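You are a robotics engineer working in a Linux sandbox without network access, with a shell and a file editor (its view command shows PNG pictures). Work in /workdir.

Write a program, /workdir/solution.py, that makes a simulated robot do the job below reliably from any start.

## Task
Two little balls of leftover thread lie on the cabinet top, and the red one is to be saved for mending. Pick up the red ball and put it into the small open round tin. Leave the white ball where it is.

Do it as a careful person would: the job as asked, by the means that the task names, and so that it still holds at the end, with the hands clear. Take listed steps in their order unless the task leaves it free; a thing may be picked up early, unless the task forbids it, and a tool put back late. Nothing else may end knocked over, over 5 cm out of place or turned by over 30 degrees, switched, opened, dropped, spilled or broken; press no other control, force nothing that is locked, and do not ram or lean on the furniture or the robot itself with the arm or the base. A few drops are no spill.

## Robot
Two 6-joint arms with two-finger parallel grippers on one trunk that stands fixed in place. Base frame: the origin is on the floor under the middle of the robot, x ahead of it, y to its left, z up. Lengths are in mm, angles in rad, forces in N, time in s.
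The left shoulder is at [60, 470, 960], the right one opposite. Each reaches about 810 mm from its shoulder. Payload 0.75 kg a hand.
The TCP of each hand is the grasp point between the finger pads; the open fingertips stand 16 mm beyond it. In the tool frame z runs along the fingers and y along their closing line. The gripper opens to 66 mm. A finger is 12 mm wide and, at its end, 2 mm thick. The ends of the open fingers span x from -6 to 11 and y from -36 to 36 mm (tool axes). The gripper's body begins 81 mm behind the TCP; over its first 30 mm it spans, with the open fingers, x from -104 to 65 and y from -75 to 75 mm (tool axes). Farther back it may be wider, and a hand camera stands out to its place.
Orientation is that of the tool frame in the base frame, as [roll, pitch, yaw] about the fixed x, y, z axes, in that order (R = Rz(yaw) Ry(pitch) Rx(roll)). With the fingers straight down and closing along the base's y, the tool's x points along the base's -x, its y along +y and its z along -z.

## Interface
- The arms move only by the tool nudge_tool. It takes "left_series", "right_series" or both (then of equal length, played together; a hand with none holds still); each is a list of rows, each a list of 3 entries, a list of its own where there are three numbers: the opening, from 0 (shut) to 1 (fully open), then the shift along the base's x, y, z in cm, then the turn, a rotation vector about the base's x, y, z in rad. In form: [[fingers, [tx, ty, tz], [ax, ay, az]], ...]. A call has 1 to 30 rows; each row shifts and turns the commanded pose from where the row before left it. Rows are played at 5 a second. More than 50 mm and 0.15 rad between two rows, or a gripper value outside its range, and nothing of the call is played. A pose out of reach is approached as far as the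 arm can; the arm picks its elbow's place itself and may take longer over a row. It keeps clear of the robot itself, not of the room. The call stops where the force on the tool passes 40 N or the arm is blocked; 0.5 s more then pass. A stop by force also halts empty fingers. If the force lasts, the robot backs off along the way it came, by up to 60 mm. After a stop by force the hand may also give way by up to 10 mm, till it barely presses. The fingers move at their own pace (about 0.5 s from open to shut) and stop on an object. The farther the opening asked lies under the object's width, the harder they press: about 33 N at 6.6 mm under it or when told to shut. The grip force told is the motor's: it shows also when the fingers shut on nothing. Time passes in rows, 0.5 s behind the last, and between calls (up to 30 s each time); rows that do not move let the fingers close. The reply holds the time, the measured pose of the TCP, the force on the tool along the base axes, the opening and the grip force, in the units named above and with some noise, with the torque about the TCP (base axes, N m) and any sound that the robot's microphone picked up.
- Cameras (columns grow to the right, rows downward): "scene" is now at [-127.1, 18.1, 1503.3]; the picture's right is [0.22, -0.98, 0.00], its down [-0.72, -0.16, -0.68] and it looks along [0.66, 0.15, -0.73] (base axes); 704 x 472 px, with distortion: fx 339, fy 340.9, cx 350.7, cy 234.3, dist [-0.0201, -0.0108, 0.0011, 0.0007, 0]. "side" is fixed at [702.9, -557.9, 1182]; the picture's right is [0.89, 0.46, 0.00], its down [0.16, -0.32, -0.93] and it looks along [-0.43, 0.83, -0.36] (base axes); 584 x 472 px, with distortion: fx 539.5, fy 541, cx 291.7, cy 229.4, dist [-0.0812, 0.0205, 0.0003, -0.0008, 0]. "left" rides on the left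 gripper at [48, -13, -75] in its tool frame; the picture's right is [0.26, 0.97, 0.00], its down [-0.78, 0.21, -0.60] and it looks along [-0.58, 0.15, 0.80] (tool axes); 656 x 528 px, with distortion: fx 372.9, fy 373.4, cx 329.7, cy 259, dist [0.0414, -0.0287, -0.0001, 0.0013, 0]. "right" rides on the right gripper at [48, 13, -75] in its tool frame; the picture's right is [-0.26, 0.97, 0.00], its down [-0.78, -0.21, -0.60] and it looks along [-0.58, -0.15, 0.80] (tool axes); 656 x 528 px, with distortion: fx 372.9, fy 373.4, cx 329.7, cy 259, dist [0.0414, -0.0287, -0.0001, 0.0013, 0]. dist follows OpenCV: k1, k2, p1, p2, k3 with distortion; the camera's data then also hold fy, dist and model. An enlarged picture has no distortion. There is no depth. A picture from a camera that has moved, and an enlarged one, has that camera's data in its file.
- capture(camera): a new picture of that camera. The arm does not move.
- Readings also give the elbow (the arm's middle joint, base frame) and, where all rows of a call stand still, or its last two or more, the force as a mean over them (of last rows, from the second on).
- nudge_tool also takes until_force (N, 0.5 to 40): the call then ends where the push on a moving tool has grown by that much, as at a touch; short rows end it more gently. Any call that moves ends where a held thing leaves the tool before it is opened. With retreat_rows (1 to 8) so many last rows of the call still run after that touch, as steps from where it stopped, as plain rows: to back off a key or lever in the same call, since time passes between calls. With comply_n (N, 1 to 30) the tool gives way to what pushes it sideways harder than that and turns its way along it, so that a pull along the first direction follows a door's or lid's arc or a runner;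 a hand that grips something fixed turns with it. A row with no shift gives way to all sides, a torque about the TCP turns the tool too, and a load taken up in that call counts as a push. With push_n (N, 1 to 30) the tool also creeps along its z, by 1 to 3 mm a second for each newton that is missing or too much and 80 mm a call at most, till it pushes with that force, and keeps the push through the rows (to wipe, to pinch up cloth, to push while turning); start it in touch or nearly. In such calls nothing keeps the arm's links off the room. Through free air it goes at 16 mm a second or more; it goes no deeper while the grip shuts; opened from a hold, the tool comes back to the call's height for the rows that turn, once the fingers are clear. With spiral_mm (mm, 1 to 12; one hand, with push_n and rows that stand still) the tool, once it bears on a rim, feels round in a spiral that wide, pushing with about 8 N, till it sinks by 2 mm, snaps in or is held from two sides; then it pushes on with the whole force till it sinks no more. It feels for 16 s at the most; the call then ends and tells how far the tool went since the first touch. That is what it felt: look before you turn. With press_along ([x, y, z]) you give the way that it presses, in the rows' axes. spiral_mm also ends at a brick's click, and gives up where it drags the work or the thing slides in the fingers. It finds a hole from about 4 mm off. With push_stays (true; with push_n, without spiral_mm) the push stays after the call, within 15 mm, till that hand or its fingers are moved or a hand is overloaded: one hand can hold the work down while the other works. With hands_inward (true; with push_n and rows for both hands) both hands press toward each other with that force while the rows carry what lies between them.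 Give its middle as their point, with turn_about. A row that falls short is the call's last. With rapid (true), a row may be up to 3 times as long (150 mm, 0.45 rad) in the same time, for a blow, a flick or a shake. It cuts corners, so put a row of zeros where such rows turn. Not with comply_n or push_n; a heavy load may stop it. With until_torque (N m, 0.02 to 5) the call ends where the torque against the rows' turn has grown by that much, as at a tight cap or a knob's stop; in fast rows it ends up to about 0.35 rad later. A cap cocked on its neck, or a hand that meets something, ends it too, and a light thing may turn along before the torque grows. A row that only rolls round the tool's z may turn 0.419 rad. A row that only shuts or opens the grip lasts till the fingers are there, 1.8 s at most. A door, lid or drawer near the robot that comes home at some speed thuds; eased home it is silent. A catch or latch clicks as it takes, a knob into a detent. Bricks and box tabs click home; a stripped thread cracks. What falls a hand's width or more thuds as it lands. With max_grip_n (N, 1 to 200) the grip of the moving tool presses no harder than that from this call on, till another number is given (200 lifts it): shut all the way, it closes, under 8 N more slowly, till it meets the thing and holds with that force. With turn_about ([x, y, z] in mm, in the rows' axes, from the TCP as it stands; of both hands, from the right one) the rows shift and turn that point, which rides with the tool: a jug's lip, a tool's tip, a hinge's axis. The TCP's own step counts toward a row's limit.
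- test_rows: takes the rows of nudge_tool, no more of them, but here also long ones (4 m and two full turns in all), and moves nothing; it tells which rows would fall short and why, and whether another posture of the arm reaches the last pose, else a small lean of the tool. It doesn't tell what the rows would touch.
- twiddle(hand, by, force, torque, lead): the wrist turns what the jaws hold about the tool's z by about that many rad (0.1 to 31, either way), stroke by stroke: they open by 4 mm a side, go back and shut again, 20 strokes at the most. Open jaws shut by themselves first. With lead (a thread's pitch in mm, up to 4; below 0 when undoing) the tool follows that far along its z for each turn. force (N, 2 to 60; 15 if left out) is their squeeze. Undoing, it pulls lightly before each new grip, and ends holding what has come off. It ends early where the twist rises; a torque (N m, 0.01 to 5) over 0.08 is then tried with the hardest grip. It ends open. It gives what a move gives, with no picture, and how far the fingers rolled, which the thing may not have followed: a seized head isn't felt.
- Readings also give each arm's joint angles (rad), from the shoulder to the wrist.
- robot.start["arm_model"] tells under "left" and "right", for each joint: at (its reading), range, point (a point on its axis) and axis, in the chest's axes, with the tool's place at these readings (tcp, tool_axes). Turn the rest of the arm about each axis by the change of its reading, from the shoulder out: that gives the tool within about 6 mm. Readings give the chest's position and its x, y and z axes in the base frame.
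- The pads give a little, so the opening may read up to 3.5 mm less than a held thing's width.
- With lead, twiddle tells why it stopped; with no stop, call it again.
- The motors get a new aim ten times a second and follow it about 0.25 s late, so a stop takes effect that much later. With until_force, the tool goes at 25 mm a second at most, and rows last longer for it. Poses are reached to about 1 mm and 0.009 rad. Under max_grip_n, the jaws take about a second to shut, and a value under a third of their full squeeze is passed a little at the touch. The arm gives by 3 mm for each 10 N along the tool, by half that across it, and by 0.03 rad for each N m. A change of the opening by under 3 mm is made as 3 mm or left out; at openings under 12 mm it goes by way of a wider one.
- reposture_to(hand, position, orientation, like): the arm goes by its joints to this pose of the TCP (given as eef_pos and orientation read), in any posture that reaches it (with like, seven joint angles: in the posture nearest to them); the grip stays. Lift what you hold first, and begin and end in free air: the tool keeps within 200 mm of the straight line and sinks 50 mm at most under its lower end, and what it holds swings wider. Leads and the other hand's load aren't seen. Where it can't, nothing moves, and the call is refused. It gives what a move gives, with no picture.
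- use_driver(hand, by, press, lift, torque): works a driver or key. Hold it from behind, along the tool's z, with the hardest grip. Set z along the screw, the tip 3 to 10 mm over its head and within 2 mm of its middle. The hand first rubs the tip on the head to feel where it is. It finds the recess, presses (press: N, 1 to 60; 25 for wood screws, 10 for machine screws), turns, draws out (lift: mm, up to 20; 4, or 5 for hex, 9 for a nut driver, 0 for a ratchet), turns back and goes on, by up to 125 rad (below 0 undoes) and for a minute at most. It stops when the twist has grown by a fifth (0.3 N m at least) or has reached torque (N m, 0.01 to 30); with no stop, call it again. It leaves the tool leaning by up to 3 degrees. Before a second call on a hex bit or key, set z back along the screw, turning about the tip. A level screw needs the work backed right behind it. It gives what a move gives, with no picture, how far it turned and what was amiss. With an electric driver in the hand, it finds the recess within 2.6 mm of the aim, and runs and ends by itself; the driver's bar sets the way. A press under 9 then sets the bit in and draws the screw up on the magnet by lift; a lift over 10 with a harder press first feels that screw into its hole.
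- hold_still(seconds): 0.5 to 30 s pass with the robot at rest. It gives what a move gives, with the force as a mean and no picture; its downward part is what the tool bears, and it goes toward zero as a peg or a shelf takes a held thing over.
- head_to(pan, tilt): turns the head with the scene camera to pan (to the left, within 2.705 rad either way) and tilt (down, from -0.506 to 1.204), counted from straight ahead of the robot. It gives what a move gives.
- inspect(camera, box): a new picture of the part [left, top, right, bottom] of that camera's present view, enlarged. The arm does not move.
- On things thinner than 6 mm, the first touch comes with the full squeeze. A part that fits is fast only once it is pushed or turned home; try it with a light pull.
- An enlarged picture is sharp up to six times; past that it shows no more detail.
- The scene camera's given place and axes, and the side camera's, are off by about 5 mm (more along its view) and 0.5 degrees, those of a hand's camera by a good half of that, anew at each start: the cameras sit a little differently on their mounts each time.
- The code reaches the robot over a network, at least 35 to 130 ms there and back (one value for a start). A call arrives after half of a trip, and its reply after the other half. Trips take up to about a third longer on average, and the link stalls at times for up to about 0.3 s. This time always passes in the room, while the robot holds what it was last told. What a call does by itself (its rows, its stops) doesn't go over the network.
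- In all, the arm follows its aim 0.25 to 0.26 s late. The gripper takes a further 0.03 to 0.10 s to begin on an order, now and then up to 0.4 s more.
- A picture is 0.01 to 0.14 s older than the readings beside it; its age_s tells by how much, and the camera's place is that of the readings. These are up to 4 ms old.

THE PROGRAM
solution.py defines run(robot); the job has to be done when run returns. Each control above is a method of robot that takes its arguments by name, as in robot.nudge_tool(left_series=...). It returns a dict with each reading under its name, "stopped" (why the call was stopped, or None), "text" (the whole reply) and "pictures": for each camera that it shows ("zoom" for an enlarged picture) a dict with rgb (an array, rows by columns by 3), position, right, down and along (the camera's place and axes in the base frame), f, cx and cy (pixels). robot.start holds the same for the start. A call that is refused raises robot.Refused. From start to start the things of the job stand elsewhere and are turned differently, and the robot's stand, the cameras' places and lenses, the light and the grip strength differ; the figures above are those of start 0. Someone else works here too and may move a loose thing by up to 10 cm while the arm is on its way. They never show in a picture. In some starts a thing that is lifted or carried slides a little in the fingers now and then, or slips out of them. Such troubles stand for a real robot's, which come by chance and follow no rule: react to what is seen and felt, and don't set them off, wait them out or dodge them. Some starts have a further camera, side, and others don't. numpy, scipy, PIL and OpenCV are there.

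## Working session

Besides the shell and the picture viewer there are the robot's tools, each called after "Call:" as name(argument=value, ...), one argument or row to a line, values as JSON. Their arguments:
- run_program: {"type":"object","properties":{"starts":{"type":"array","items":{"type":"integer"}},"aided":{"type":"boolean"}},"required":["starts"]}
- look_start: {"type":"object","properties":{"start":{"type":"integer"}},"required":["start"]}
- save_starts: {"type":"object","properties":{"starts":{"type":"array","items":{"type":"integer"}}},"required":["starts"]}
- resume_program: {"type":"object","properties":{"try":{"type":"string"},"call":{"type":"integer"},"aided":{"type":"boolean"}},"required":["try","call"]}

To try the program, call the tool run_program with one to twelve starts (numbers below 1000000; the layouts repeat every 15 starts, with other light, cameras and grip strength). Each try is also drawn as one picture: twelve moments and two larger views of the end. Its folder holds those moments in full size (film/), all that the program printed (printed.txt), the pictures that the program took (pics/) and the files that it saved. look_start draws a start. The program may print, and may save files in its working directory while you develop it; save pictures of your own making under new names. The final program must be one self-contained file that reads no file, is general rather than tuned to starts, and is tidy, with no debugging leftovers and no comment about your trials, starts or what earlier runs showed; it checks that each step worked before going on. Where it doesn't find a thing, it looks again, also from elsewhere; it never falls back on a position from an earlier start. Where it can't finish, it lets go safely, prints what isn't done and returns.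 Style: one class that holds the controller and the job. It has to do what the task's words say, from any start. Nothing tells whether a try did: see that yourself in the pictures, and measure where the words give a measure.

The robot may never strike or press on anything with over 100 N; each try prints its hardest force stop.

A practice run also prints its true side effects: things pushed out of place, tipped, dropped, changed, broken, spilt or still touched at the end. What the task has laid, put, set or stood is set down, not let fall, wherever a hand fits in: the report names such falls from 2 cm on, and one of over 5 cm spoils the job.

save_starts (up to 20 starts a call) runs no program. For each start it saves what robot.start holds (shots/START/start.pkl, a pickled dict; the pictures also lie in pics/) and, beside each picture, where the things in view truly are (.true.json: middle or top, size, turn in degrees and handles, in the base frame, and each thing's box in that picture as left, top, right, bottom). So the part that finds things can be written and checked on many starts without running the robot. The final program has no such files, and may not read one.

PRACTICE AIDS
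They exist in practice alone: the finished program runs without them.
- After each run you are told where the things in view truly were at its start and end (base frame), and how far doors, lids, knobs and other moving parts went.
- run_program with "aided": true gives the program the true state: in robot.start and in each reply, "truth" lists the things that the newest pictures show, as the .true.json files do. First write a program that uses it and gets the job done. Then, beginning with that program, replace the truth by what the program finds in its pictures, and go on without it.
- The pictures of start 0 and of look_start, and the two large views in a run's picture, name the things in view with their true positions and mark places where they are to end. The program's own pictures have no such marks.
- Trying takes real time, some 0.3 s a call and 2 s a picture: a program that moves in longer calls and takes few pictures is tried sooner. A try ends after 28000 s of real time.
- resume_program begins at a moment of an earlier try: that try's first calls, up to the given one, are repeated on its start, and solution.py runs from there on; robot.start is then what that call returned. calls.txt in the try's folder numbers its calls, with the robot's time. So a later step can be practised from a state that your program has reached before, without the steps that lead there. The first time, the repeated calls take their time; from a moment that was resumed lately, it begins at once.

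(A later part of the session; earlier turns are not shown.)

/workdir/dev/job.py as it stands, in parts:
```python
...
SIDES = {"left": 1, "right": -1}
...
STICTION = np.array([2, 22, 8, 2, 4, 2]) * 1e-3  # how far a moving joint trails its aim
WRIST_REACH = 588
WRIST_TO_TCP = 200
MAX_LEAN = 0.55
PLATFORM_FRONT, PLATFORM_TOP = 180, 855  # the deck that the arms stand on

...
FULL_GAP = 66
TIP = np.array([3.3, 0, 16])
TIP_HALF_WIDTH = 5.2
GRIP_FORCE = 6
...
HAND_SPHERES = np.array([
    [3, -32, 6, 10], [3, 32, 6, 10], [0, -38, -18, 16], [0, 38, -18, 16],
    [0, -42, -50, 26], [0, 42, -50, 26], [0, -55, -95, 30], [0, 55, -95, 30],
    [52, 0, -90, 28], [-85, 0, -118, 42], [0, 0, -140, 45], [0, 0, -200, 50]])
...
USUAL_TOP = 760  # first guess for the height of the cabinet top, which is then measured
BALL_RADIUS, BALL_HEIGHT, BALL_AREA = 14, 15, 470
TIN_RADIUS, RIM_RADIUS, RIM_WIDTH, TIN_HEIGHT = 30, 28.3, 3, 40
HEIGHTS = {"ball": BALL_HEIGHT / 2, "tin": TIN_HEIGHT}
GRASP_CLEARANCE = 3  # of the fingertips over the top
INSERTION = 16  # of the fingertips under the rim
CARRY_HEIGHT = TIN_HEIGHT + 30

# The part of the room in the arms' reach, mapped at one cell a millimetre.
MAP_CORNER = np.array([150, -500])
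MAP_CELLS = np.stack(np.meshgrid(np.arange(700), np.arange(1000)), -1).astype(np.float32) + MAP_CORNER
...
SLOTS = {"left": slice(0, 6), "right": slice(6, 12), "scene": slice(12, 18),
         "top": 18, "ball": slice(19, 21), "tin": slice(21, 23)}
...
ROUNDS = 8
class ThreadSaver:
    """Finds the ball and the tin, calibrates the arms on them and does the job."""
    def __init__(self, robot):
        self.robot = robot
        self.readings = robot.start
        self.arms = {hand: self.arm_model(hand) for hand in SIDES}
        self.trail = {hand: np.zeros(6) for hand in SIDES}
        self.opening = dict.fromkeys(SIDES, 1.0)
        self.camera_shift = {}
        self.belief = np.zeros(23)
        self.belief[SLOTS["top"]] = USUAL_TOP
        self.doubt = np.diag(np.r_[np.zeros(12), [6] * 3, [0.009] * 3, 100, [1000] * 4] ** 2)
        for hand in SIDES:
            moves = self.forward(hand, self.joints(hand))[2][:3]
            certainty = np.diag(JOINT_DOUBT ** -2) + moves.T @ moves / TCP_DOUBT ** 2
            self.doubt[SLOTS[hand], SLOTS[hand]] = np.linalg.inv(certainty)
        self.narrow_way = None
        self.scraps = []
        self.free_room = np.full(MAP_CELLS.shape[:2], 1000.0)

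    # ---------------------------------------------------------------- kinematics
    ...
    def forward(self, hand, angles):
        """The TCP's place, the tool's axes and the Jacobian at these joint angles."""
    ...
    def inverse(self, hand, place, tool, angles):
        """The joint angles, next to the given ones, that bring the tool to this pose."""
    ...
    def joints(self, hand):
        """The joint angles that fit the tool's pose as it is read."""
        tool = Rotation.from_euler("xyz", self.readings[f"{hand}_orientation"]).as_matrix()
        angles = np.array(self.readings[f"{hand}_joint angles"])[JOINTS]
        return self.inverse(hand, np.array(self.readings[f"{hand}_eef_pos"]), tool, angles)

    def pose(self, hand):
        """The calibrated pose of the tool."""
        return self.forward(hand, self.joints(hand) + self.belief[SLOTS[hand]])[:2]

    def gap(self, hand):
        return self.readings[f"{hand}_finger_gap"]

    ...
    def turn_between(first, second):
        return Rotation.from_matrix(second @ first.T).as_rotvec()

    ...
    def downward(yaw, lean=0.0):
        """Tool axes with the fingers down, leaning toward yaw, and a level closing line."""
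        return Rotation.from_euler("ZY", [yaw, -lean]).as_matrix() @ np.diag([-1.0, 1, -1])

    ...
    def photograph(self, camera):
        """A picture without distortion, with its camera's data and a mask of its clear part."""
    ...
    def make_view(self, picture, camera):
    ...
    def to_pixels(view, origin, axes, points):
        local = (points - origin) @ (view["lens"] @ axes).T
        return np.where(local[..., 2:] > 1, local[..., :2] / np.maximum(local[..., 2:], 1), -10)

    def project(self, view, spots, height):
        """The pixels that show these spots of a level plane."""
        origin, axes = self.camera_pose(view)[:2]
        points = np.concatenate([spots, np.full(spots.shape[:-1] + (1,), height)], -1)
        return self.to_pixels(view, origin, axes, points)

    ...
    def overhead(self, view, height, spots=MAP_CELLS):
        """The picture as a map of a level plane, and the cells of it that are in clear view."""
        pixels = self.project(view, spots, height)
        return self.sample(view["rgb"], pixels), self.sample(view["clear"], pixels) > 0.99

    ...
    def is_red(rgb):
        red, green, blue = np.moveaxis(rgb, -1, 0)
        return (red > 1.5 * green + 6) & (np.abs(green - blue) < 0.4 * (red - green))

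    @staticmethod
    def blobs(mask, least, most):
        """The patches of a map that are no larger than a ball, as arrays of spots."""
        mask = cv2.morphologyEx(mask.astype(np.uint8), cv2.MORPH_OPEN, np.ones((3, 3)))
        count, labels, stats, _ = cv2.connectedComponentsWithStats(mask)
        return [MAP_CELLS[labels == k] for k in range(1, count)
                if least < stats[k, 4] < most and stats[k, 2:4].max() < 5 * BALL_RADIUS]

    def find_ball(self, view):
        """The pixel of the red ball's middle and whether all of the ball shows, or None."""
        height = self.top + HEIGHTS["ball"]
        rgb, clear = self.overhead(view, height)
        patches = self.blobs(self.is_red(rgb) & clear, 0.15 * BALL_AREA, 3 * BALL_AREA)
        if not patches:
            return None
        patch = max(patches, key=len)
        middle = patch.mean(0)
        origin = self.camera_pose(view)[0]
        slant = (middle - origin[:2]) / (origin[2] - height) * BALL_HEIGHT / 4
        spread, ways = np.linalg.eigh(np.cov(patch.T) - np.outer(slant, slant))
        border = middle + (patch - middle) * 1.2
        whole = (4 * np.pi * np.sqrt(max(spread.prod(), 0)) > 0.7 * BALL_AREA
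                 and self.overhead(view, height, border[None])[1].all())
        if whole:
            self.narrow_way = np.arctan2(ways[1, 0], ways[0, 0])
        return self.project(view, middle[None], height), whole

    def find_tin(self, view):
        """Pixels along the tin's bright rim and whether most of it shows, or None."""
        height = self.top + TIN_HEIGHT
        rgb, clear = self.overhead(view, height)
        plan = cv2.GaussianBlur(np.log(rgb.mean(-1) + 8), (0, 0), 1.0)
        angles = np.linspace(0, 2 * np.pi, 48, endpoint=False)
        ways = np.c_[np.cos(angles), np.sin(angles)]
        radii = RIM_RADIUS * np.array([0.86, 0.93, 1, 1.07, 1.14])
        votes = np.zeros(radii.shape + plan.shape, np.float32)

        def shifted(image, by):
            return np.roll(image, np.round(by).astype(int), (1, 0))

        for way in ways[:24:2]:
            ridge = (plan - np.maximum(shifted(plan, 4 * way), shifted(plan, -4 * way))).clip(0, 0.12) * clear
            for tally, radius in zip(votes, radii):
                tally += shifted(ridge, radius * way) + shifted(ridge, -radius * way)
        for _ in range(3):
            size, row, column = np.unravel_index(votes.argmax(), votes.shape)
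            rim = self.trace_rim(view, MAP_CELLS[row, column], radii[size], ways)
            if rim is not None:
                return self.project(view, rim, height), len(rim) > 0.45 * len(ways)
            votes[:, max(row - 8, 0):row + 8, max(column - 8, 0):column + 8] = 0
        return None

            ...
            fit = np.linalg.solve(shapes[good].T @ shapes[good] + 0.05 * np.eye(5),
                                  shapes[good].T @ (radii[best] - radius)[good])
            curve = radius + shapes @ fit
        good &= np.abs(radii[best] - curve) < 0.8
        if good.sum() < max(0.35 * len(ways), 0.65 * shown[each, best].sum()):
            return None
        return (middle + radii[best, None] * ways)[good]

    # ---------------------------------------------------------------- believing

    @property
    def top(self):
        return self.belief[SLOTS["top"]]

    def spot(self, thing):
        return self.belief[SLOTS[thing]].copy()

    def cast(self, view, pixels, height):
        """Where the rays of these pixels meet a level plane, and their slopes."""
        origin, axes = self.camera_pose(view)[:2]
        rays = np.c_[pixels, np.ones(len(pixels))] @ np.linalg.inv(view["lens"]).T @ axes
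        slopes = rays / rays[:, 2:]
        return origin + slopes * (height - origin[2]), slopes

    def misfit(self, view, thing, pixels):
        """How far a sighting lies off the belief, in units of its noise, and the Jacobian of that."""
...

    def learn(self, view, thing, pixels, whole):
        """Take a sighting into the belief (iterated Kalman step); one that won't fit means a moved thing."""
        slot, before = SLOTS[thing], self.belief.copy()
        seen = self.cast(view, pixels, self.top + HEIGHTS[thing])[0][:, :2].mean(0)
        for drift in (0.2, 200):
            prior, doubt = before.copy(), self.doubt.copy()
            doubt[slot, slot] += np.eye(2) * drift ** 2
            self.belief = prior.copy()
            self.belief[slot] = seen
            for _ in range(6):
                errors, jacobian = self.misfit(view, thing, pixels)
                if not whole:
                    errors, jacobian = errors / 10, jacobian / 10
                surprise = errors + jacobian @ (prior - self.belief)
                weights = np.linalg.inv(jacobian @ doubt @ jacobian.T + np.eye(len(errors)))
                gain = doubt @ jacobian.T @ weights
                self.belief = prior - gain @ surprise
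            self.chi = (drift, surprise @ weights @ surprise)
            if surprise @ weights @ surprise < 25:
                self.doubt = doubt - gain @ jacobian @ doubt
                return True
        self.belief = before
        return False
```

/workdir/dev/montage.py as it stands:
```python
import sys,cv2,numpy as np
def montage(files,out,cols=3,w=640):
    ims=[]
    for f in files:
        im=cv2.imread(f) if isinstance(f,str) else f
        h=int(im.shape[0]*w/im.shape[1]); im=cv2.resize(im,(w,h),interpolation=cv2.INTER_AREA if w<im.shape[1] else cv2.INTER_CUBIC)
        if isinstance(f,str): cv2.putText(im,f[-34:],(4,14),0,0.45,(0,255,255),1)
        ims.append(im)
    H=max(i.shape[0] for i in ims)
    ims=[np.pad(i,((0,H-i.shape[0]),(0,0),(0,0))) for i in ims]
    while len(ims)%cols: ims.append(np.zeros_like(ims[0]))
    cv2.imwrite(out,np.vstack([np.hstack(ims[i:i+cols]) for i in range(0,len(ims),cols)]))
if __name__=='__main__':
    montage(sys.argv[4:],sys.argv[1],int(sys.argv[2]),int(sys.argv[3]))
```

```bash
cd /workdir && cat > dev/t3.py <<'EOF'
import pickle,sys,time,glob,json,types; sys.path.insert(0,'dev')
import numpy as np, cv2
from job import *
np.set_printoptions(precision=1,suppress=True,linewidth=200)
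for d,s in (('006_start8',8),('006_start0',0),('006_start6',6),('004_start0',0),('004_start4',4)):
    log,moves,am=pickle.load(open(f'runs/{d}/log.pkl','rb'))
    st=pickle.load(open(f'shots/{s}/start.pkl','rb'))
    j=ThreadSaver(types.SimpleNamespace(start=st))
    for h in SIDES: j.make_view(st['pictures'][h],h)
    if log[0][1]!='scene': log=[('s','scene',st['pictures']['scene'],st)]+log
    print(d)
    for name,c,p,r in log:
        j.readings=r; v=j.make_view(p,c); o=''
        for th,f in(('tin',j.find_tin),('ball',j.find_ball)):
            a=f(v)
            if a is not None:
                ok=j.learn(v,th,*a); e=j.misfit(v,th,a[0])[0]
                o+=f' {th} {len(a[0])}{"w" if a[1] else "p"} chi {j.chi[1]:.1f}{"" if j.chi[0]<1 else " MOVED"} res {e.mean():.2f}/{e.std():.2f}'
        if o and c!='scene':
            J=j.forward(c,v['joints'])[2]; g=np.zeros(23); g[SLOTS[c]]=J[2]; g[18]=-1
            print(f'  {name:5s}{c[0]} {o:75s} top {j.top:.1f} h-off {J[2]@j.belief[SLOTS[c]]-j.top+772:.1f}+-{np.sqrt(g@j.doubt@g):.1f} rot',J[3:]@j.belief[SLOTS[c]]*1000)
EOF
python3 dev/t3.py
```

```text
006_start8
  cal  l  tin 48w chi 1.9 res -0.00/0.14                                             top 771.3 h-off 2.9+-2.3 rot [ -6.  -24.3 -21.5]
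  cal  l  tin 24w chi 1.5 res 0.02/0.12                                              top 771.9 h-off 2.0+-2.2 rot [ -2.1 -41.1 -68.4]
  cal  l  tin 47w chi 1.2 res 0.01/0.12 ball 1w chi 1.3 res -0.08/0.16               top 773.5 h-off 1.9+-1.2 rot [-13.5 -41.3 -73. ]
  cal  l  ball 1p chi 0.0 res 1.15/0.08                                              top 773.5 h-off 1.5+-1.3 rot [ -8.  -39.2 -72.6]
  cal  l  tin 45w chi 1.2 res -0.02/0.12 ball 1p chi 0.8 res -3.50/5.19              top 773.5 h-off 1.7+-1.0 rot [-17.2 -39.3 -75. ]
  cal  r  tin 21p chi 0.5 res -0.16/0.41                                             top 773.2 h-off 4.4+-7.9 rot [21.  -7.8 -2.5]
  cal  r  tin 48w chi 0.7 res 0.01/0.08 ball 1w chi 0.1 res -0.00/0.02               top 773.6 h-off 0.9+-1.8 rot [29.9 -2.   9.1]
  cal  r  tin 43w chi 1.3 res 0.02/0.14                                              top 773.4 h-off 1.9+-1.0 rot [27.1 -9.4  6. ]
  cal  r  tin 45w chi 0.7 res 0.02/0.09                                              top 773.1 h-off 2.3+-0.6 rot [28.2 -3.5  4.3]
  cal  r  ball 1w chi 0.3 res -0.26/0.01                                             top 772.9 h-off 0.4+-1.0 rot [30.3  0.8  7.9]
  cal  r  tin 39w chi 0.8 res -0.03/0.11                                             top 773.3 h-off 2.7+-0.5 rot [28.3 -1.6  5.1]
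  cal  r  ball 1w chi 0.1 res -0.17/0.01                                             top 773.2 h-off 0.3+-1.0 rot [30.6  1.5  7. ]
  cal  r  tin 43w chi 3.6 res 0.07/0.21                                              top 772.6 h-off 1.0+-0.6 rot [29.4  0.9  4.4]
  cal  r  ball 1w chi 0.8 res -0.49/0.10                                             top 772.6 h-off 0.6+-0.9 rot [29.1  1.1  3.2]
006_start0
  cal  l  tin 44w chi 3.0 res -0.00/0.16 ball 1p chi 0.4 res -1.62/1.38              top 773.9 h-off -2.3+-5.3 rot [-23.2  48.6  66.3]
  cal  l  ball 1w chi 0.2 res -0.02/0.02                                             top 773.2 h-off -2.5+-4.7 rot [-20.9  64.2  58.6]
  cal  l  ball 1w chi 0.4 res 0.13/0.16                                              top 773.9 h-off -2.6+-4.5 rot [-25.7  71.9  66. ]
  cal  l  ball 1w chi 0.1 res -0.03/0.07                                             top 774.3 h-off -2.2+-3.8 rot [-22.1  53.7  67.2]
  cal  l  ball 1w chi 0.4 res -0.34/0.15                                             top 773.9 h-off -2.6+-3.2 rot [-22.   75.1  68.8]
  cal  l  tin 32w chi 1.1 res 0.04/0.12 ball 1w chi 0.4 res 0.11/0.33                top 774.6 h-off -2.2+-2.1 rot [-12.  53.  72.]
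  cal  l  ball 1w chi 0.3 res 0.15/0.22                                              top 774.4 h-off -2.4+-1.6 rot [-27.5  63.   69.1]
  cal  l  ball 1w chi 0.7 res 0.13/0.44                                              top 773.9 h-off -0.9+-1.8 rot [-20.3  48.   71.1]
  cal  l  ball 1w chi 0.5 res -0.12/0.40                                             top 774.0 h-off -2.7+-1.2 rot [-30.2  77.8  60.5]
  cal  l  ball 1w chi 0.1 res -0.18/0.01                                             top 774.0 h-off -2.0+-1.3 rot [-24.2  70.2  70.7]
  cal  l  ball 1w chi 0.1 res 0.08/0.15                                              top 774.1 h-off -1.2+-1.8 rot [-8.9 52.1 80.2]
  cal  l  tin 42w chi 0.9 res 0.05/0.12 ball 1w chi 0.1 res 0.09/0.20                top 773.4 h-off -1.4+-1.0 rot [-25.1  58.9  66.5]
  cal  l  ball 1w chi 0.1 res -0.12/0.10                                             top 773.2 h-off -2.3+-1.0 rot [-31.5  72.   71.6]
  cal  r  tin 46w chi 2.7 res -0.01/0.14 ball 1p chi 0.4 res -2.16/3.21              top 773.0 h-off -2.5+-4.3 rot [ 20.2  49.4 -13.9]
  cal  r  tin 45w chi 4.9 res 0.02/0.13 ball 1w chi 1.1 res -0.25/0.27               top 770.4 h-off 1.6+-2.3 rot [26.9 65.9 26.8]
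  cal  r  tin 29w chi 4.3 res -0.16/0.15 ball 1p chi 1.2 res -7.23/2.99              top 769.8 h-off 0.9+-1.0 rot [36.4 64.3 10.5]
  cal  r  ball 1w chi 0.4 res -0.17/0.17                                             top 770.3 h-off 1.6+-1.1 rot [40.6 99.2 55.4]
  cal  r  tin 46w chi 2.0 res -0.03/0.18 ball 1p chi 0.1 res -1.55/0.48              top 769.9 h-off 1.0+-0.9 rot [36.1 69.7 10.2]
  cal  r  tin 17p chi 0.1 res -0.52/0.38 ball 1w chi 0.6 res -0.42/0.13              top 770.0 h-off 0.9+-0.9 rot [46.7 71.4 42. ]
  cal  r  tin 44w chi 10.1 res -0.03/0.29                                            top 767.6 h-off 1.1+-0.7 rot [26.2 76.   5.1]
  cal  r  ball 1w chi 1.3 res -0.65/0.04                                             top 767.1 h-off 1.9+-1.0 rot [38.5 98.5 25.2]
  cal  r  tin 47w chi 1.8 res 0.01/0.17 ball 1w chi 0.3 res 0.15/0.27                top 766.7 h-off 0.9+-0.6 rot [29.4 63.5 18. ]
  cal  r  tin 46w chi 1.9 res -0.04/0.18                                             top 766.3 h-off 1.1+-0.6 rot [15.3 72.2 15.9]
  cal  r  tin 29w chi 2.4 res 0.06/0.21 ball 1w chi 0.1 res -0.21/0.05               top 765.6 h-off 2.6+-0.9 rot [36.  99.2 26.3]
  cal  r  tin 46w chi 7.1 res -0.07/0.28                                             top 766.4 h-off 2.2+-0.7 rot [32.  93.9 16.3]
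  cal  r  ball 1w chi 0.2 res -0.25/0.12                                             top 766.5 h-off 2.4+-0.8 rot [33.6 94.7  5.1]
  cal  r  tin 46w chi 4.1 res 0.08/0.20                                              top 765.9 h-off 0.9+-0.5 rot [21.6 52.1  1.9]
006_start6
  cal  l  tin 29w chi 1.7 res -0.02/0.15                                             top 777.0 h-off -3.7+-5.1 rot [ 16.7 -24.7 -28.5]
  cal  l  tin 48w chi 0.8 res -0.02/0.09                                             top 775.0 h-off -1.1+-1.1 rot [ 26.7 -50.1 -36.8]
  cal  l  tin 25w chi 0.3 res -0.02/0.08                                             top 775.1 h-off -1.2+-1.0 rot [ 27.  -53.7 -38. ]
  cal  l  tin 30w chi 1.0 res 0.02/0.15                                              top 774.9 h-off -1.1+-0.8 rot [ 29.5 -48.  -28.3]
  cal  l  tin 46w chi 0.9 res 0.03/0.13                                              top 773.9 h-off -1.1+-0.7 rot [ 27.9 -50.1 -34.8]
  cal  l  tin 32w chi 0.7 res -0.04/0.11                                             top 774.0 h-off -1.0+-0.5 rot [ 36.6 -40.4 -32.6]
  cal  l  tin 45w chi 0.8 res -0.04/0.11 ball 1p chi 0.2 res 1.60/2.21               top 774.4 h-off -1.1+-0.6 rot [ 23.9 -48.5 -44.8]
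  cal  l  tin 19p chi 4.0 MOVED res -0.55/0.67                                       top 774.4 h-off -1.0+-0.6 rot [ 32.2 -53.7 -41.6]
  cal  r  tin 47w chi 4.5 MOVED res -0.01/0.10                                       top 773.4 h-off 0.9+-3.4 rot [ -0.8 -12.7   1. ]
  cal  r  tin 27w chi 0.7 res -0.02/0.10                                             top 773.7 h-off -0.5+-2.6 rot [-18.2 -21.6  15.4]
  cal  r  tin 47w chi 0.6 res 0.00/0.10                                              top 773.6 h-off 0.8+-1.1 rot [-16.9 -17.4   0.8]
  cal  r  tin 19p chi 0.0 res -0.04/0.30                                             top 773.6 h-off 0.2+-1.2 rot [-13.  -15.3   2.2]
  cal  r  tin 46w chi 0.6 res 0.02/0.10 ball 1p chi 0.1 res -1.18/1.12               top 773.9 h-off 0.5+-1.1 rot [-16.  -17.9   2.8]
  cal  r  tin 42w chi 2.1 res -0.00/0.17                                             top 774.0 h-off 0.8+-0.9 rot [-17.  -17.1   4.3]
  cal  r  tin 38w chi 1.2 res 0.05/0.13 ball 1p chi 0.2 res -1.71/1.66               top 774.2 h-off 0.3+-0.8 rot [-17.9 -18.4  12.2]
004_start0
  a    l  tin 48w chi 2.0 res -0.00/0.11                                             top 769.9 h-off -0.1+-1.9 rot [-29.9  35.5  40.9]
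  b    l  tin 48w chi 0.7 res 0.02/0.09                                              top 769.5 h-off 0.2+-1.2 rot [-35.9  44.5  38.3]
  c    l  tin 48w chi 0.6 res -0.01/0.10                                             top 769.6 h-off 0.2+-1.1 rot [-35.8  45.1  54.7]
  t+   l  tin 41w chi 1.7 res -0.03/0.13                                             top 770.0 h-off 0.3+-0.9 rot [-42.8  45.8  85.7]
  t-   l  tin 47w chi 0.6 res 0.00/0.11                                              top 769.5 h-off 0.4+-0.7 rot [-37.7  49.2  83.9]
  t0   l  tin 47w chi 0.8 res -0.03/0.12                                             top 769.3 h-off 0.5+-0.7 rot [-38.7  47.9  84.1]
  u+   l  tin 47w chi 1.5 res 0.03/0.13                                              top 767.1 h-off 0.4+-0.6 rot [-39.4  49.7  80.2]
  u-   l  tin 46w chi 0.4 res 0.03/0.09                                              top 767.3 h-off 0.7+-0.8 rot [-36.6  47.4  88.4]
  u0   l  tin 47w chi 0.9 res 0.01/0.12                                              top 767.2 h-off 0.5+-0.6 rot [-38.8  49.3  83.8]
  spin l  tin 48w chi 1.6 res -0.01/0.14                                             top 767.8 h-off 0.5+-0.6 rot [-38.5  48.1  83.2]
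  spin l  tin 44w chi 4.8 res -0.00/0.23                                             top 769.3 h-off -0.0+-0.5 rot [-40.   44.7  84.2]
  spin l  tin 48w chi 0.9 res -0.02/0.13                                             top 769.1 h-off 0.1+-0.5 rot [-39.5  45.4  83.9]
  lean l  tin 46w chi 1.9 res 0.06/0.12                                              top 770.5 h-off -0.5+-0.5 rot [-46.5  51.   88.1]
  lean l  tin 47w chi 1.2 res -0.03/0.11                                             top 770.5 h-off 0.9+-0.5 rot [-30.4  41.2  77.4]
  lean l  tin 46w chi 1.0 res -0.03/0.14                                             top 770.4 h-off 0.4+-0.5 rot [-36.6  45.6  85.1]
004_start4
  a    r  tin 45w chi 2.2 res -0.01/0.17                                             top 776.8 h-off -0.6+-1.7 rot [ 6.6 -7.3 -1.8]
  b    r  tin 42w chi 0.7 res -0.02/0.11                                             top 777.3 h-off 0.0+-1.1 rot [ 4.3 -2.7 -3.3]
  c    r  tin 41w chi 1.3 res -0.03/0.13                                             top 777.5 h-off -0.1+-0.9 rot [  7.2  -2.  -26.2]
  t+   r  tin 42w chi 1.0 res -0.01/0.13                                             top 777.8 h-off -0.2+-0.8 rot [ 11.4   0.2 -46.9]
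  t-   r  tin 36w chi 0.9 res -0.01/0.14                                             top 777.8 h-off -0.1+-0.7 rot [ 11.    1.  -52.9]
  t0   r  tin 38w chi 0.6 res 0.02/0.12                                              top 778.0 h-off -0.1+-0.7 rot [ 11.3   0.9 -53. ]
  u+   r  tin 43w chi 0.9 res -0.02/0.14                                             top 778.6 h-off 0.0+-0.5 rot [ 11.7   0.2 -54.1]
  u-   r  tin 39w chi 1.4 res -0.01/0.16                                             top 777.9 h-off -0.3+-0.7 rot [  9.7  -0.6 -53.9]
  u0   r  tin 41w chi 2.5 res 0.06/0.21                                              top 778.2 h-off -0.1+-0.6 rot [ 10.6   0.9 -54. ]
  spin r  tin 45w chi 1.6 res -0.03/0.15                                             top 778.5 h-off -0.1+-0.5 rot [ 11.5  -0.3 -54.3]
  spin r  tin 40w chi 2.0 res 0.07/0.17                                              top 778.5 h-off -0.2+-0.5 rot [  9.8  -0.5 -54.9]
  spin r  tin 41w chi 1.3 res 0.06/0.16                                              top 778.5 h-off -0.2+-0.5 rot [ 10.5  -0.5 -54.8]
  lean r  tin 40w chi 1.7 res 0.04/0.20                                              top 778.6 h-off -0.4+-0.5 rot [ 18.3   9.3 -49.5]
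  lean r  tin 41w chi 0.9 res 0.00/0.14                                              top 778.7 h-off -0.2+-0.5 rot [  3.5  -8.1 -54.8]
  lean r  tin 41w chi 1.7 res 0.02/0.19                                              top 779.0 h-off -0.3+-0.5 rot [  9.3  -1.5 -53.4]
```

```bash
cd /workdir && python3 - <<'EOF'
s=open('dev/job.py').read()
def rep(a,b):
    global s
    assert s.count(a)==1,(a,s.count(a)); s=s.replace(a,b)
rep('''        self.narrow_way = None
        self.scraps = []
        self.free_room = np.full(MAP_CELLS.shape[:2], 1000.0)
''','''        self.way_out = dict.fromkeys(SIDES)
        self.narrow_way = 0.0
        self.scraps = np.zeros(MAP_CELLS.shape[:2], bool)
        self.box = np.zeros(MAP_CELLS.shape[:2], bool)
''')
rep('''        patches = self.blobs(self.is_red(rgb) & clear, 0.15 * BALL_AREA, 3 * BALL_AREA)
        if not patches:
            return None
        patch = max(patches, key=len)
        middle = patch.mean(0)
''','''        dull = 0.45 * np.percentile(rgb[clear, 1], 30)
        patches = [cells for cells in self.blobs(self.is_red(rgb) & clear & ~self.box, 0.15)
                   if np.median(rgb[cells, 0] - rgb[cells, 1]) > dull]
        if not patches:
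            return None
        patch = MAP_CELLS[max(patches, key=np.sum)]
        middle = patch.mean(0)
''')
rep('''    def blobs(mask, least, most):
        """The patches of a map that are no larger than a ball, as arrays of spots."""''','''    def blobs(mask, least):
        """The patches of a map that could be a ball, of which at least that share shows."""''')
rep('''        return [MAP_CELLS[labels == k] for k in range(1, count)
                if least < stats[k, 4] < most and stats[k, 2:4].max() < 5 * BALL_RADIUS]''','''        return [labels == k for k in range(1, count)
                if least < stats[k, 4] / BALL_AREA < 3 and stats[k, 2:4].max() < 5 * BALL_RADIUS]''')
rep('"""The pixel of the red ball\'s middle and whether all of the ball shows, or None."""','"""The red ball\'s spot, its pixel and whether all of the ball shows, or None."""')
rep("return self.project(view, middle[None], height), whole","return middle, self.project(view, middle[None], height), whole")
rep('"""Pixels along the tin\'s bright rim and whether most of it shows, or None."""','"""The tin\'s spot, pixels along its bright rim and whether enough of that shows, or None."""')
rep('''                return self.project(view, rim, height), len(rim) > 0.45 * len(ways)''','''                middle = np.linalg.lstsq(np.c_[2 * rim, np.ones(len(rim))], (rim ** 2).sum(1), rcond=None)[0][:2]
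                return middle, self.project(view, rim, height), len(rim) > 0.45 * len(ways)''')
rep("def learn(self, view, thing, pixels, whole):","def learn(self, view, thing, seen, pixels, whole):")
rep('''        seen = self.cast(view, pixels, self.top + HEIGHTS[thing])[0][:, :2].mean(0)
''','')
rep('''    # ---------------------------------------------------------------- believing
''','''    def map_box(self, view):
        """Mark where the tall purple file box stands."""
        rgb, clear = self.overhead(view, self.top)
        red, green, blue = np.moveaxis(cv2.blur(rgb, (7, 7)) / np.median(rgb[clear], 0), -1, 0)
        purple = ((blue > 1.27 * green) & (red > 1.1 * green) & clear).astype(np.uint8)
        cells = cv2.findNonZero(cv2.morphologyEx(purple, cv2.MORPH_OPEN, np.ones((21, 21))))
        if cells is not None:
            self.box = cv2.fillConvexPoly(np.zeros_like(purple), cv2.convexHull(cells), 1) > 0

    def map_scraps(self, view):
        """Mark the white ball and anything like it, to keep the fingers off."""
        rgb, clear = self.overhead(view, self.top + HEIGHTS["ball"])
        pale = rgb.min(-1).astype(np.uint8)
        pale[~clear] = np.median(pale[clear])
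        self.scraps[clear] = False
        for cells in self.blobs(pale > 1.2 * cv2.medianBlur(pale, 61) + 5, 0.4):
            self.scraps |= cells

    def look(self, camera):
        """Take a picture and learn from it. Returns it, with the things that it shows under "found"."""
        view = self.photograph(camera)
        finders = {"tin": self.find_tin}
        if not any(map(self.holds, SIDES)):
            finders["ball"] = self.find_ball
            self.map_scraps(view)
        view["found"] = set()
        for thing, finder in finders.items():
            sighting = finder(view)
            if sighting and self.learn(view, thing, *sighting):
                view["found"].add(thing)
        return view

    def red_in_tin(self, view):
        rgb, clear = self.overhead(view, self.top + TIN_HEIGHT)
        mouth = np.linalg.norm(MAP_CELLS - self.spot("tin"), axis=-1) < RIM_RADIUS - RIM_WIDTH
        return "tin" in view["found"] and (self.is_red(rgb) & clear & mouth).sum() > 0.1 * BALL_AREA

    def red_in_fingers(self, view):
        column, row = self.to_pixels(view, view["origin"], view["axes"], TIP).astype(int)
        return self.is_red(view["rgb"][row - 40:row + 40, column - 30:column + 30]).mean() > 0.2

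    # ---------------------------------------------------------------- believing
''')
s+='''
    def height_doubt(self, hand):
        """How uncertain the height of the fingers over the top is."""
        lever = np.zeros(len(self.belief))
        lever[SLOTS[hand]] = self.forward(hand, self.joints(hand))[2][2]
        lever[SLOTS["top"]] = -1
        return np.sqrt(lever @ self.doubt @ lever)

    # ---------------------------------------------------------------- planning

    def goal(self, thing, tool, spot=None):
        """Where the TCP goes to take the ball off the top or to let go of it in the tin."""
        spot = self.spot(thing) if spot is None else spot
        along = tool[..., 2]
        depth = INSERTION
        if thing == "ball":
            depth = HEIGHTS["ball"] - GRASP_CLEARANCE - TIP_HALF_WIDTH * np.abs(tool[..., 2, :1])
        return np.r_[spot, self.top + HEIGHTS[thing]] - along * depth / along[..., 2:] - tool @ TIP

    @staticmethod
    def distance_to(mask, points):
        """The level distance of points from the marked cells of a map."""
        distances = cv2.distanceTransform((~mask).astype(np.uint8), cv2.DIST_L2, 5)
        cells = (points[..., :2] - MAP_CORNER).astype(int).clip(0, np.array(mask.shape[::-1]) - 1)
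        return distances[cells[..., 1], cells[..., 0]].clip(0, 1000)

    def room(self, points, thing):
        """The distance of points from all that the hand must not touch on its way to that thing."""
        heights = points[..., 2] - self.top
        gaps = [(self.distance_to(self.box, points), 0),
                (points[..., 0] - PLATFORM_FRONT, points[..., 2] - PLATFORM_TOP)]
        if thing == "ball":
            gaps += [(self.distance_to(self.scraps, points), heights - BALL_HEIGHT),
                     (np.linalg.norm(points[..., :2] - self.spot("tin"), axis=-1) - TIN_RADIUS,
                      heights - TIN_HEIGHT)]
        return np.min([np.hypot(np.maximum(out, 0), np.maximum(up, 0)) for out, up in gaps], 0)

    def choose_tool(self, hand, thing, start, standoff, spot=None):
        """The cost and the axes of the best tool pose for a thing, coming from the pose start."""
        shoulder = self.arms[hand]["points"][1]
        spot = self.spot(thing) if spot is None else spot
        heading = np.arctan2(*(spot - shoulder[:2])[::-1])
        swings, leans = (grid.ravel() for grid in
                         np.meshgrid(np.linspace(-1.9, 1.9, 39), np.arange(-0.3, MAX_LEAN + 0.01, 0.05)))
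        tools = self.downward(heading + swings, leans)
        goals = self.goal(thing, tools, spot)
        turns = Rotation.from_matrix(tools @ start[1].T).as_rotvec()
        path = [(start[0] + share * (goals - standoff * tools[..., 2] - start[0]),
                 Rotation.from_rotvec(share * turns).as_matrix() @ start[1]) for share in (0.25, 0.5, 0.75, 1)]
        places, axes = map(np.array, zip(*path, (goals - standoff / 3 * tools[..., 2], tools), (goals, tools)))

        spheres = places[:, :, None] + HAND_SPHERES[:, :3] @ axes.swapaxes(-1, -2)
        room = (self.room(spheres, thing) - HAND_SPHERES[:, 3]).min((0, 2))
        wrists = places - WRIST_TO_TCP * axes[..., 2] - shoulder
        stretch = np.linalg.norm(wrists, axis=-1)
        elbows = wrists / 2 + [0, 0, 1] * np.sqrt(np.maximum(ARM_LENGTH ** 2 - stretch ** 2, 0))[..., None] / 2
        forearms = (wrists - elbows) / np.linalg.norm(wrists - elbows, axis=-1, keepdims=True)
        arm_room = self.distance_to(self.box, shoulder + wrists - np.multiply.outer([80, 160], forearms))
        possible = ((stretch[:3].max(0) < ARM_LENGTH - 6) & (stretch[3:].max(0) < WRIST_REACH) & (room > -8)
                    & ((forearms * axes[..., 2]).sum(-1).max(0) < np.cos(LEAST_WRIST_BEND))
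                    & (np.linalg.norm(turns, axis=1) < 2.4))
        costs = (5 * leans ** 2 + 0.1 * swings ** 2 + 0.05 * np.linalg.norm(turns, axis=1)
                 + (np.maximum(25 - room, 0) / 12) ** 2 + (np.maximum(60 - arm_room.min((0, 1)), 0) / 25) ** 2)
        if thing == "ball":
            costs += 0.7 * np.cos(heading + swings - self.narrow_way) ** 2
        costs[~possible] = np.inf
        return costs.min(), tools[costs.argmin()]

    def gate(self, hand):
        """The pose from which an arm goes out over the top."""
        return GATE * [1, SIDES[hand], 1], self.downward(-PARK_YAW * SIDES[hand])

    def cost(self, hand, thing, spot=None):
        return self.choose_tool(hand, thing, self.gate(hand), LOOKOUT, spot)[0]

    # ---------------------------------------------------------------- moving

    def play(self, hand, rows, **options):
        for first in range(0, len(rows), 30):
            self.readings = self.robot.nudge_tool(**{f"{hand}_series": rows[first:first + 30]}, **options)
            if self.readings["stopped"]:
                self.trail[hand] = np.zeros(6)
                raise RuntimeError(f"the {hand} arm stopped: {self.readings['stopped']}")

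    def move(self, hand, place, tool, stride=30):
        """Go straight to a pose. Each joint's aim leads it by its stiction."""
        errors = self.belief[SLOTS[hand]]
        angles = self.joints(hand) + errors
        start, start_tool, _ = self.forward(hand, angles)
        turn = self.turn_between(start_tool, tool)
        count = int(max(np.linalg.norm(place - start) / stride, np.linalg.norm(turn) / 0.11)) + 1
        trail = self.trail[hand]
        aims = [angles + trail]
        for share in np.arange(1, count + 1) / count:
            on_the_way = Rotation.from_rotvec(share * turn).as_matrix() @ start_tool
            reached = self.inverse(hand, start + share * (place - start), on_the_way, angles)
            trail = np.clip(trail + STICTION * (reached - angles) / 0.001, -STICTION, STICTION)
            aims += [angles + trail, reached + trail] if len(aims) == 1 else [reached + trail]
            angles = reached
        self.trail[hand] = trail
        poses = [self.forward(hand, aim - errors)[:2] for aim in aims]
        rows = []
        for (first, first_tool), (second, second_tool) in zip(poses, poses[1:]):
            shift, turn = second - first, self.turn_between(first_tool, second_tool)
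            parts = int(max(np.linalg.norm(shift) / 48, np.linalg.norm(turn) / 0.145)) + 1
            rows += [[self.opening[hand], (shift / parts / 10).tolist(), (turn / parts).tolist()]] * parts
        self.play(hand, rows + [[self.opening[hand], [0, 0, 0], [0, 0, 0]]])

    def settle(self, hand, place, tool, tolerance):
        """Go slowly to a pose near by and correct what is left. Returns the remaining distance."""
        for _ in range(4):
            self.move(hand, place, tool, stride=8)
            miss = np.linalg.norm(self.pose(hand)[0] - place)
            if miss < tolerance:
                break
        return miss

    def set_fingers(self, hand, opening):
        self.opening[hand] = float(min(opening, 1))
        self.play(hand, [[self.opening[hand], [0, 0, 0], [0, 0, 0]]] * 4, max_grip_n=GRIP_FORCE)

    def holds(self, hand):
        return self.opening[hand] == 0 and self.gap(hand) > BALL_HEIGHT / 2

    def back_out(self, hand, height):
        """Draw back along the fingers till their tips are that high over the top."""
        place, tool = self.pose(hand)
        rise = self.top + height - (place + tool @ TIP)[2]
        if rise > 5:
            self.move(hand, place + tool[:, 2] * rise / tool[2, 2], tool, stride=15)

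    def park(self, hand):
        """Take an empty hand off the top and out of the head camera's view."""
        parked, tool = PARK * [1, SIDES[hand], 1], self.gate(hand)[1]
        if np.linalg.norm(self.pose(hand)[0] - parked) < 60:
            return
        self.back_out(hand, LOOKOUT)
        self.opening[hand] = 1.0
        aside = max(SIDES[hand] * self.pose(hand)[0][1], GATE[1])
        self.move(hand, np.array([GATE[0], SIDES[hand] * aside, GATE[2]]), tool)
        self.move(hand, parked, tool)

    def go_out(self, hand):
        self.move(hand, *self.gate(hand))
        return self.look(hand)

    def hover(self, hand, thing, standoff, spot=None):
        """Go to a pose that far back along the fingers from the goal. Returns the tool's axes."""
        cost, tool = self.choose_tool(hand, thing, self.pose(hand), standoff, spot)
        if np.isinf(cost):
            raise RuntimeError(f"the {hand} hand has no free way to the {thing}")
        self.move(hand, self.goal(thing, tool, spot) - standoff * tool[:, 2], tool)
        return tool

    def line_up(self, hand, thing, stages):
        """Come down on a thing by stages of (standoff, tolerance), with a look at each."""
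        stage, tool = 0, None
        for _ in range(12):
            (standoff, tolerance), aimed = stages[stage], self.spot(thing)
            if stage < len(stages) - 1:
                tool = self.hover(hand, thing, standoff)
            else:
                self.move(hand, self.goal(thing, tool) - standoff * tool[:, 2], tool, stride=10)
            if thing == "tin" and not self.holds(hand):
                raise RuntimeError("the ball has slipped out of the fingers")
            if thing not in self.look(hand)["found"] and thing not in self.look("scene")["found"]:
                raise RuntimeError(f"the {thing} is not where it was")
            if np.linalg.norm(self.spot(thing) - aimed) > 25:
                self.back_out(hand, CARRY_HEIGHT)
                stage = 0
            elif np.linalg.norm(((self.goal(thing, tool) - self.pose(hand)[0]) @ tool)[:2]) < tolerance:
                stage += 1
                if stage == len(stages):
                    return tool
        raise RuntimeError(f"the {hand} hand did not get in line with the {thing}")

    # ---------------------------------------------------------------- the job

    def survey(self):
        """Look over the top with the arms aside, then from other places if a thing doesn't show."""
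        for hand in SIDES:
            self.park(hand)
        found = set()
        for pan in (0, 0.3, -0.3):
            self.readings = self.robot.head_to(pan=pan, tilt=HEAD_TILT)
            view = self.look("scene")
            self.map_box(view)
            found |= view["found"]
            if len(found) == 2:
                return found
        for hand in SIDES:
            found |= self.go_out(hand)["found"]
            self.park(hand)
            if len(found) == 2:
                break
        return found

    def check_tin(self, hand):
        """Look into the tin from above, which also calibrates the arm. True if the red ball lies in it."""
        for _ in range(3):
            aimed = self.spot("tin")
            self.hover(hand, "tin", LOOKOUT)
            view = self.look(hand)
            if "tin" not in view["found"]:
                break
            if np.linalg.norm(self.spot("tin") - aimed) < 25:
                return self.red_in_tin(view)
        raise RuntimeError("the tin is not where it was")

    def pick_up(self, hand):
        tool = self.line_up(hand, "ball", ((LOOKOUT, 25), (65, 10), (28, 4)))
        self.opening[hand] = 0.75
        lower = min(self.height_doubt(hand), GRASP_CLEARANCE)
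        if self.settle(hand, self.goal("ball", tool) - [0, 0, lower], tool, 2) > 7:
            raise RuntimeError("the fingers did not get down round the ball")
        self.set_fingers(hand, 0)
        if not self.holds(hand):
            raise RuntimeError("the fingers shut on nothing")
        self.back_out(hand, 25)
        if not (self.holds(hand) and self.red_in_fingers(self.photograph(hand))):
            raise RuntimeError("the red ball did not come up with the fingers")
        self.back_out(hand, CARRY_HEIGHT)

    def put_in_tin(self, hand):
        tool = self.line_up(hand, "tin", ((INSERTION + 30, 8), (INSERTION + 12, 2.5)))
        if self.settle(hand, self.goal("tin", tool), tool, 2.5) > 9:
            raise RuntimeError("the fingers did not get into the tin")
        self.set_fingers(hand, (self.gap(hand) + RELEASE) / FULL_GAP)
        self.back_out(hand, CARRY_HEIGHT)
        self.opening[hand] = 1.0
        self.back_out(hand, LOOKOUT)

    def set_down(self, hand):
        """Lay the held ball on a free spot of the top that both arms reach."""
        spots = MAP_CELLS[420:581:20, 200:321:20].reshape(-1, 2)
        room = self.room(np.c_[spots, np.full(len(spots), self.top)], "ball")
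        spot = spots[(room.clip(0, 90) - 0.1 * np.linalg.norm(spots - self.pose(hand)[0][:2], axis=1)).argmax()]
        self.back_out(hand, CARRY_HEIGHT)
        tool = self.hover(hand, "ball", CARRY_HEIGHT, spot)
        self.settle(hand, self.goal("ball", tool, spot) + [0, 0, 2], tool, 3)
        self.set_fingers(hand, 0.75)

    def attempt(self):
        """One go at the job, from empty hands. True once the red ball is seen lying in the tin."""
        found = self.survey()
        if "tin" not in found:
            raise RuntimeError("the tin was not found")
        costs = {hand: (self.cost(hand, "tin"), self.cost(hand, "ball") if "ball" in found else 0)
                 for hand in SIDES}
        hand = min(SIDES, key=lambda side: (sum(costs[side]), costs[side][0]))
        self.go_out(hand)
        if self.check_tin(hand):
            return True
        if "ball" not in found:
            raise RuntimeError("the red ball was not found")
        if np.isinf(self.cost(hand, "ball")):
            helper, = set(SIDES) - {hand}
            self.park(hand)
            self.go_out(helper)
            self.pick_up(helper)
            self.set_down(helper)
            return False
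        self.pick_up(hand)
        self.put_in_tin(hand)
        return self.check_tin(hand)

    def safely(self, step, *arguments):
        try:
            return step(*arguments)
        except (RuntimeError, self.robot.Refused) as trouble:
            print(f"Setback: {trouble}.")
            return False

    def run(self):
        done = False
        for _ in range(ROUNDS):
            done = self.safely(self.attempt)
            for hand in filter(self.holds, SIDES):
                self.safely(self.set_down, hand)
            if done:
                break
        for hand in SIDES:
            self.safely(self.park, hand)
        print("Done: the red ball lies in the tin." if done else "Not done: the red ball is not in the tin.")


def run(robot):
    ThreadSaver(robot).run()
'''
rep('''        return Rotation.from_euler("ZY", [yaw, -lean]).as_matrix()''','''        return Rotation.from_euler("ZY", np.stack([yaw, -lean], -1)).as_matrix()''')
rep("WRIST_REACH = 588\n","ARM_LENGTH = 606  # from the shoulder to the wrist\nWRIST_REACH = 588\nLEAST_WRIST_BEND = 0.35\n")
rep("PLATFORM_FRONT,","GATE, PARK, PARK_YAW = np.array([245, 100, 1040]), np.array([230, 330, 1080]), 0.69  # for the left arm\nHEAD_TILT = 0.92\nPLATFORM_FRONT,")
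rep("CARRY_HEIGHT = TIN_HEIGHT + 30\n","RELEASE = 7  # how far the fingers part to let go in the tin\nCARRY_HEIGHT = TIN_HEIGHT + 30\nLOOKOUT = 110\n")
rep("        self.way_out = dict.fromkeys(SIDES)\n","")
rep("BALL_AREA = 14, 15, 470","BALL_AREA = 14, 15, 480")
open('dev/job.py','w').write(s)
EOF
cat > dev/tail.py <<'EOF'


# ---- development logging
import pickle
np.set_printoptions(precision=1,suppress=True,linewidth=200)
class Dbg(ThreadSaver):
    def __init__(s,robot):
        s.L=[]; s.V=[]; super().__init__(robot)
    def say(s,*a): s.L.append(f"{s.readings['time']:6.1f} "+' '.join(str(x) for x in a))
    def make_view(s,p,c):
        s.V.append((c,p,{k:v for k,v in s.readings.items() if k!='pictures'},s.belief.copy(),dict(s.camera_shift))); return super().make_view(p,c)
    def learn(s,v,th,seen,px,whole):
        ok=super().learn(v,th,seen,px,whole); c=v['camera']
        s.say(f'   see#{len(s.V)-1}',c,th,len(px),'w' if whole else 'p','chi %.1f'%s.chi[1],'MOVED' if s.chi[0]>1 else '','' if ok else 'REJ',s.spot(th),'top %.1f'%s.top,'hd %.1f'%s.height_doubt(c) if c!='scene' else '','nw %.0f'%(np.degrees(s.narrow_way)%180) if th=='ball' else ''); return ok
    def move(s,h,P,R,**k):
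        p0=s.pose(h)[0]
        try: super().move(h,P,R,**k)
        finally:
            p,r=s.pose(h); s.say('move',h[0],P,'yaw %.0f lean %.0f'%(np.degrees(np.arctan2(-R[0,1],R[1,1])),np.degrees(np.arcsin(-R[2,0]))),'d %.0f'%np.linalg.norm(P-p0),'err',p-P,'rot %.0f'%(np.linalg.norm(s.turn_between(r,R))*1000),'gap',s.gap(h),'F',s.readings[h+'_wrist_force'])
    def set_fingers(s,h,o):
        super().set_fingers(h,o); s.say('fingers',h,round(o*66,1),'gap',s.gap(h),'force',s.readings[h+'_gripper_force'],'tip h %.1f'%((s.pose(h)[0]+s.pose(h)[1]@TIP)[2]-s.top))
        if s.extra: s.photograph(h)
    extra=True
    def safely(s,f,*a):
        try: return f(*a)
        except (RuntimeError,s.robot.Refused) as t: s.say('SETBACK',t); print('SETBACK',s.readings['time'],t); return False
def run(robot):
    j=Dbg(robot)
    try: j.run()
    finally:
        open('log.txt','w').write('\n'.join(j.L)+'\n'); pickle.dump((j.V,robot.start['arm_model'],j.belief,j.box,j.scraps),open('views.pkl','wb'))
        print([l for l in j.L if 'fingers' in l or 'MOVED' in l or 'REJ' in l])
EOF
cat > dev/mk.sh <<'EOF'
cat /workdir/dev/job.py /workdir/dev/tail.py > /workdir/solution.py
EOF
sh dev/mk.sh
cat > dev/t4.py <<'EOF'
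import pickle,sys,time,glob,json,types; sys.path.insert(0,'dev')
import numpy as np, cv2
from job import *
from montage import montage
np.set_printoptions(precision=1,suppress=True,linewidth=200)
ims=[]
for s in range(15):
    d=pickle.load(open(f'shots/{s}/start.pkl','rb'))
    j=ThreadSaver(types.SimpleNamespace(start=d)); j.belief[18]=772
    T=[]
    for f in glob.glob(f'shots/{s}/pics/*.true.json'):
        t=json.load(open(f)); T+=t if isinstance(t,list) else t['things']
    tin=[np.array(t['centre']) for t in T if t['name']=='snap tin' and 'centre' in t][0]
    red=[t for t in T if t['name']=='thread tangle' and t['yaw']!=-90]
    red=red[0] if red else dict(centre=[632,-160,779],yaw=0)
    box=[t for t in T if t['name']=='file box' and 'centre' in t]
    j.belief[19:21]=red['centre'][:2]; j.belief[21:23]=tin[:2]; j.narrow_way=np.radians(red['yaw']+90)
    v=j.make_view(d['pictures']['scene'],'scene'); j.map_box(v); j.map_scraps(v)
    o=f'{s:2d} ball {red["centre"][:2]} tin {tin[:2]} box {np.array(box[0]["centre"][:2])-[120,155] if box else None}'
    for h in SIDES:
        for th in('ball','tin'):
            t0=time.time(); c,R=j.choose_tool(h,th,j.gate(h),LOOKOUT); t1=time.time()
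            o+=f' | {h[0]} {th} {c:.2f}'+(' y%.0f l%.0f'%(np.degrees(np.arctan2(-R[0,1],R[1,1])),np.degrees(np.arcsin(-R[2,0]))) if c<99 else '')
    print(o)
    im=j.overhead(v,772)[0].astype(np.uint8)[...,::-1].copy()
    for m,c in((j.box,(0,255,255)),(j.scraps,(0,255,0))): cv2.drawContours(im,cv2.findContours(m.astype(np.uint8),0,1)[0],-1,c,2)
    ims.append(np.ascontiguousarray(im.transpose(1,0,2)[::-1,::-1]))
print(t1-t0); montage(ims,'dev/m1.png',5,400)
EOF
python3 dev/t4.py
```

```text
Traceback (most recent call last):
  File "<stdin>", line 375, in <module>
  File "<stdin>", line 4, in rep
AssertionError: ('PLATFORM_FRONT,', 2)
Traceback (most recent call last):
  File "/workdir/dev/t4.py", line 18, in <module>
    v=j.make_view(d['pictures']['scene'],'scene'); j.map_box(v); j.map_scraps(v)
                                                   ^^^^^^^^^
AttributeError: 'ThreadSaver' object has no attribute 'map_box'
```

View /workdir/dev/m1.png

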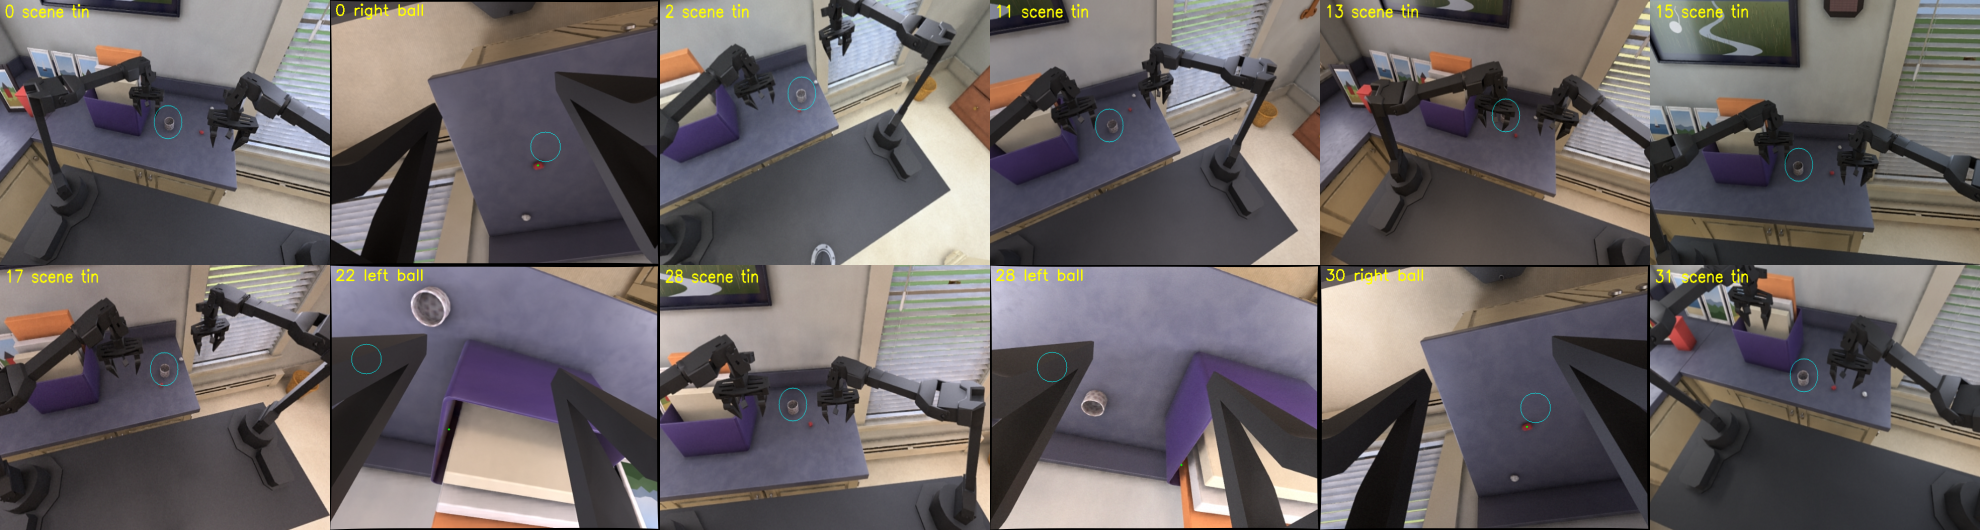

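```bash
d=$(ls -td /tmp/bash_jobs.$UID/*/ | sed -n 2p); ls -la $d
```

```text
total 48
drwxr-xr-x  7 agent agent  4096 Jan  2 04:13 .
drwxr-xr-x 22 root  root   4096 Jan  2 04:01 ..
drwxr-xr-x  2 agent agent  4096 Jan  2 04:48 dev
drwxr-xr-x  2 agent agent  4096 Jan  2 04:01 pics
drwxr-xr-x  9 agent agent  4096 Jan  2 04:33 runs
drwxr-xr-x 37 agent agent  4096 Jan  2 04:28 shots
-rw-r--r--  1 agent agent 20478 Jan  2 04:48 solution.py
drwxr-xr-x  3 agent agent  4096 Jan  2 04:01 start0
```

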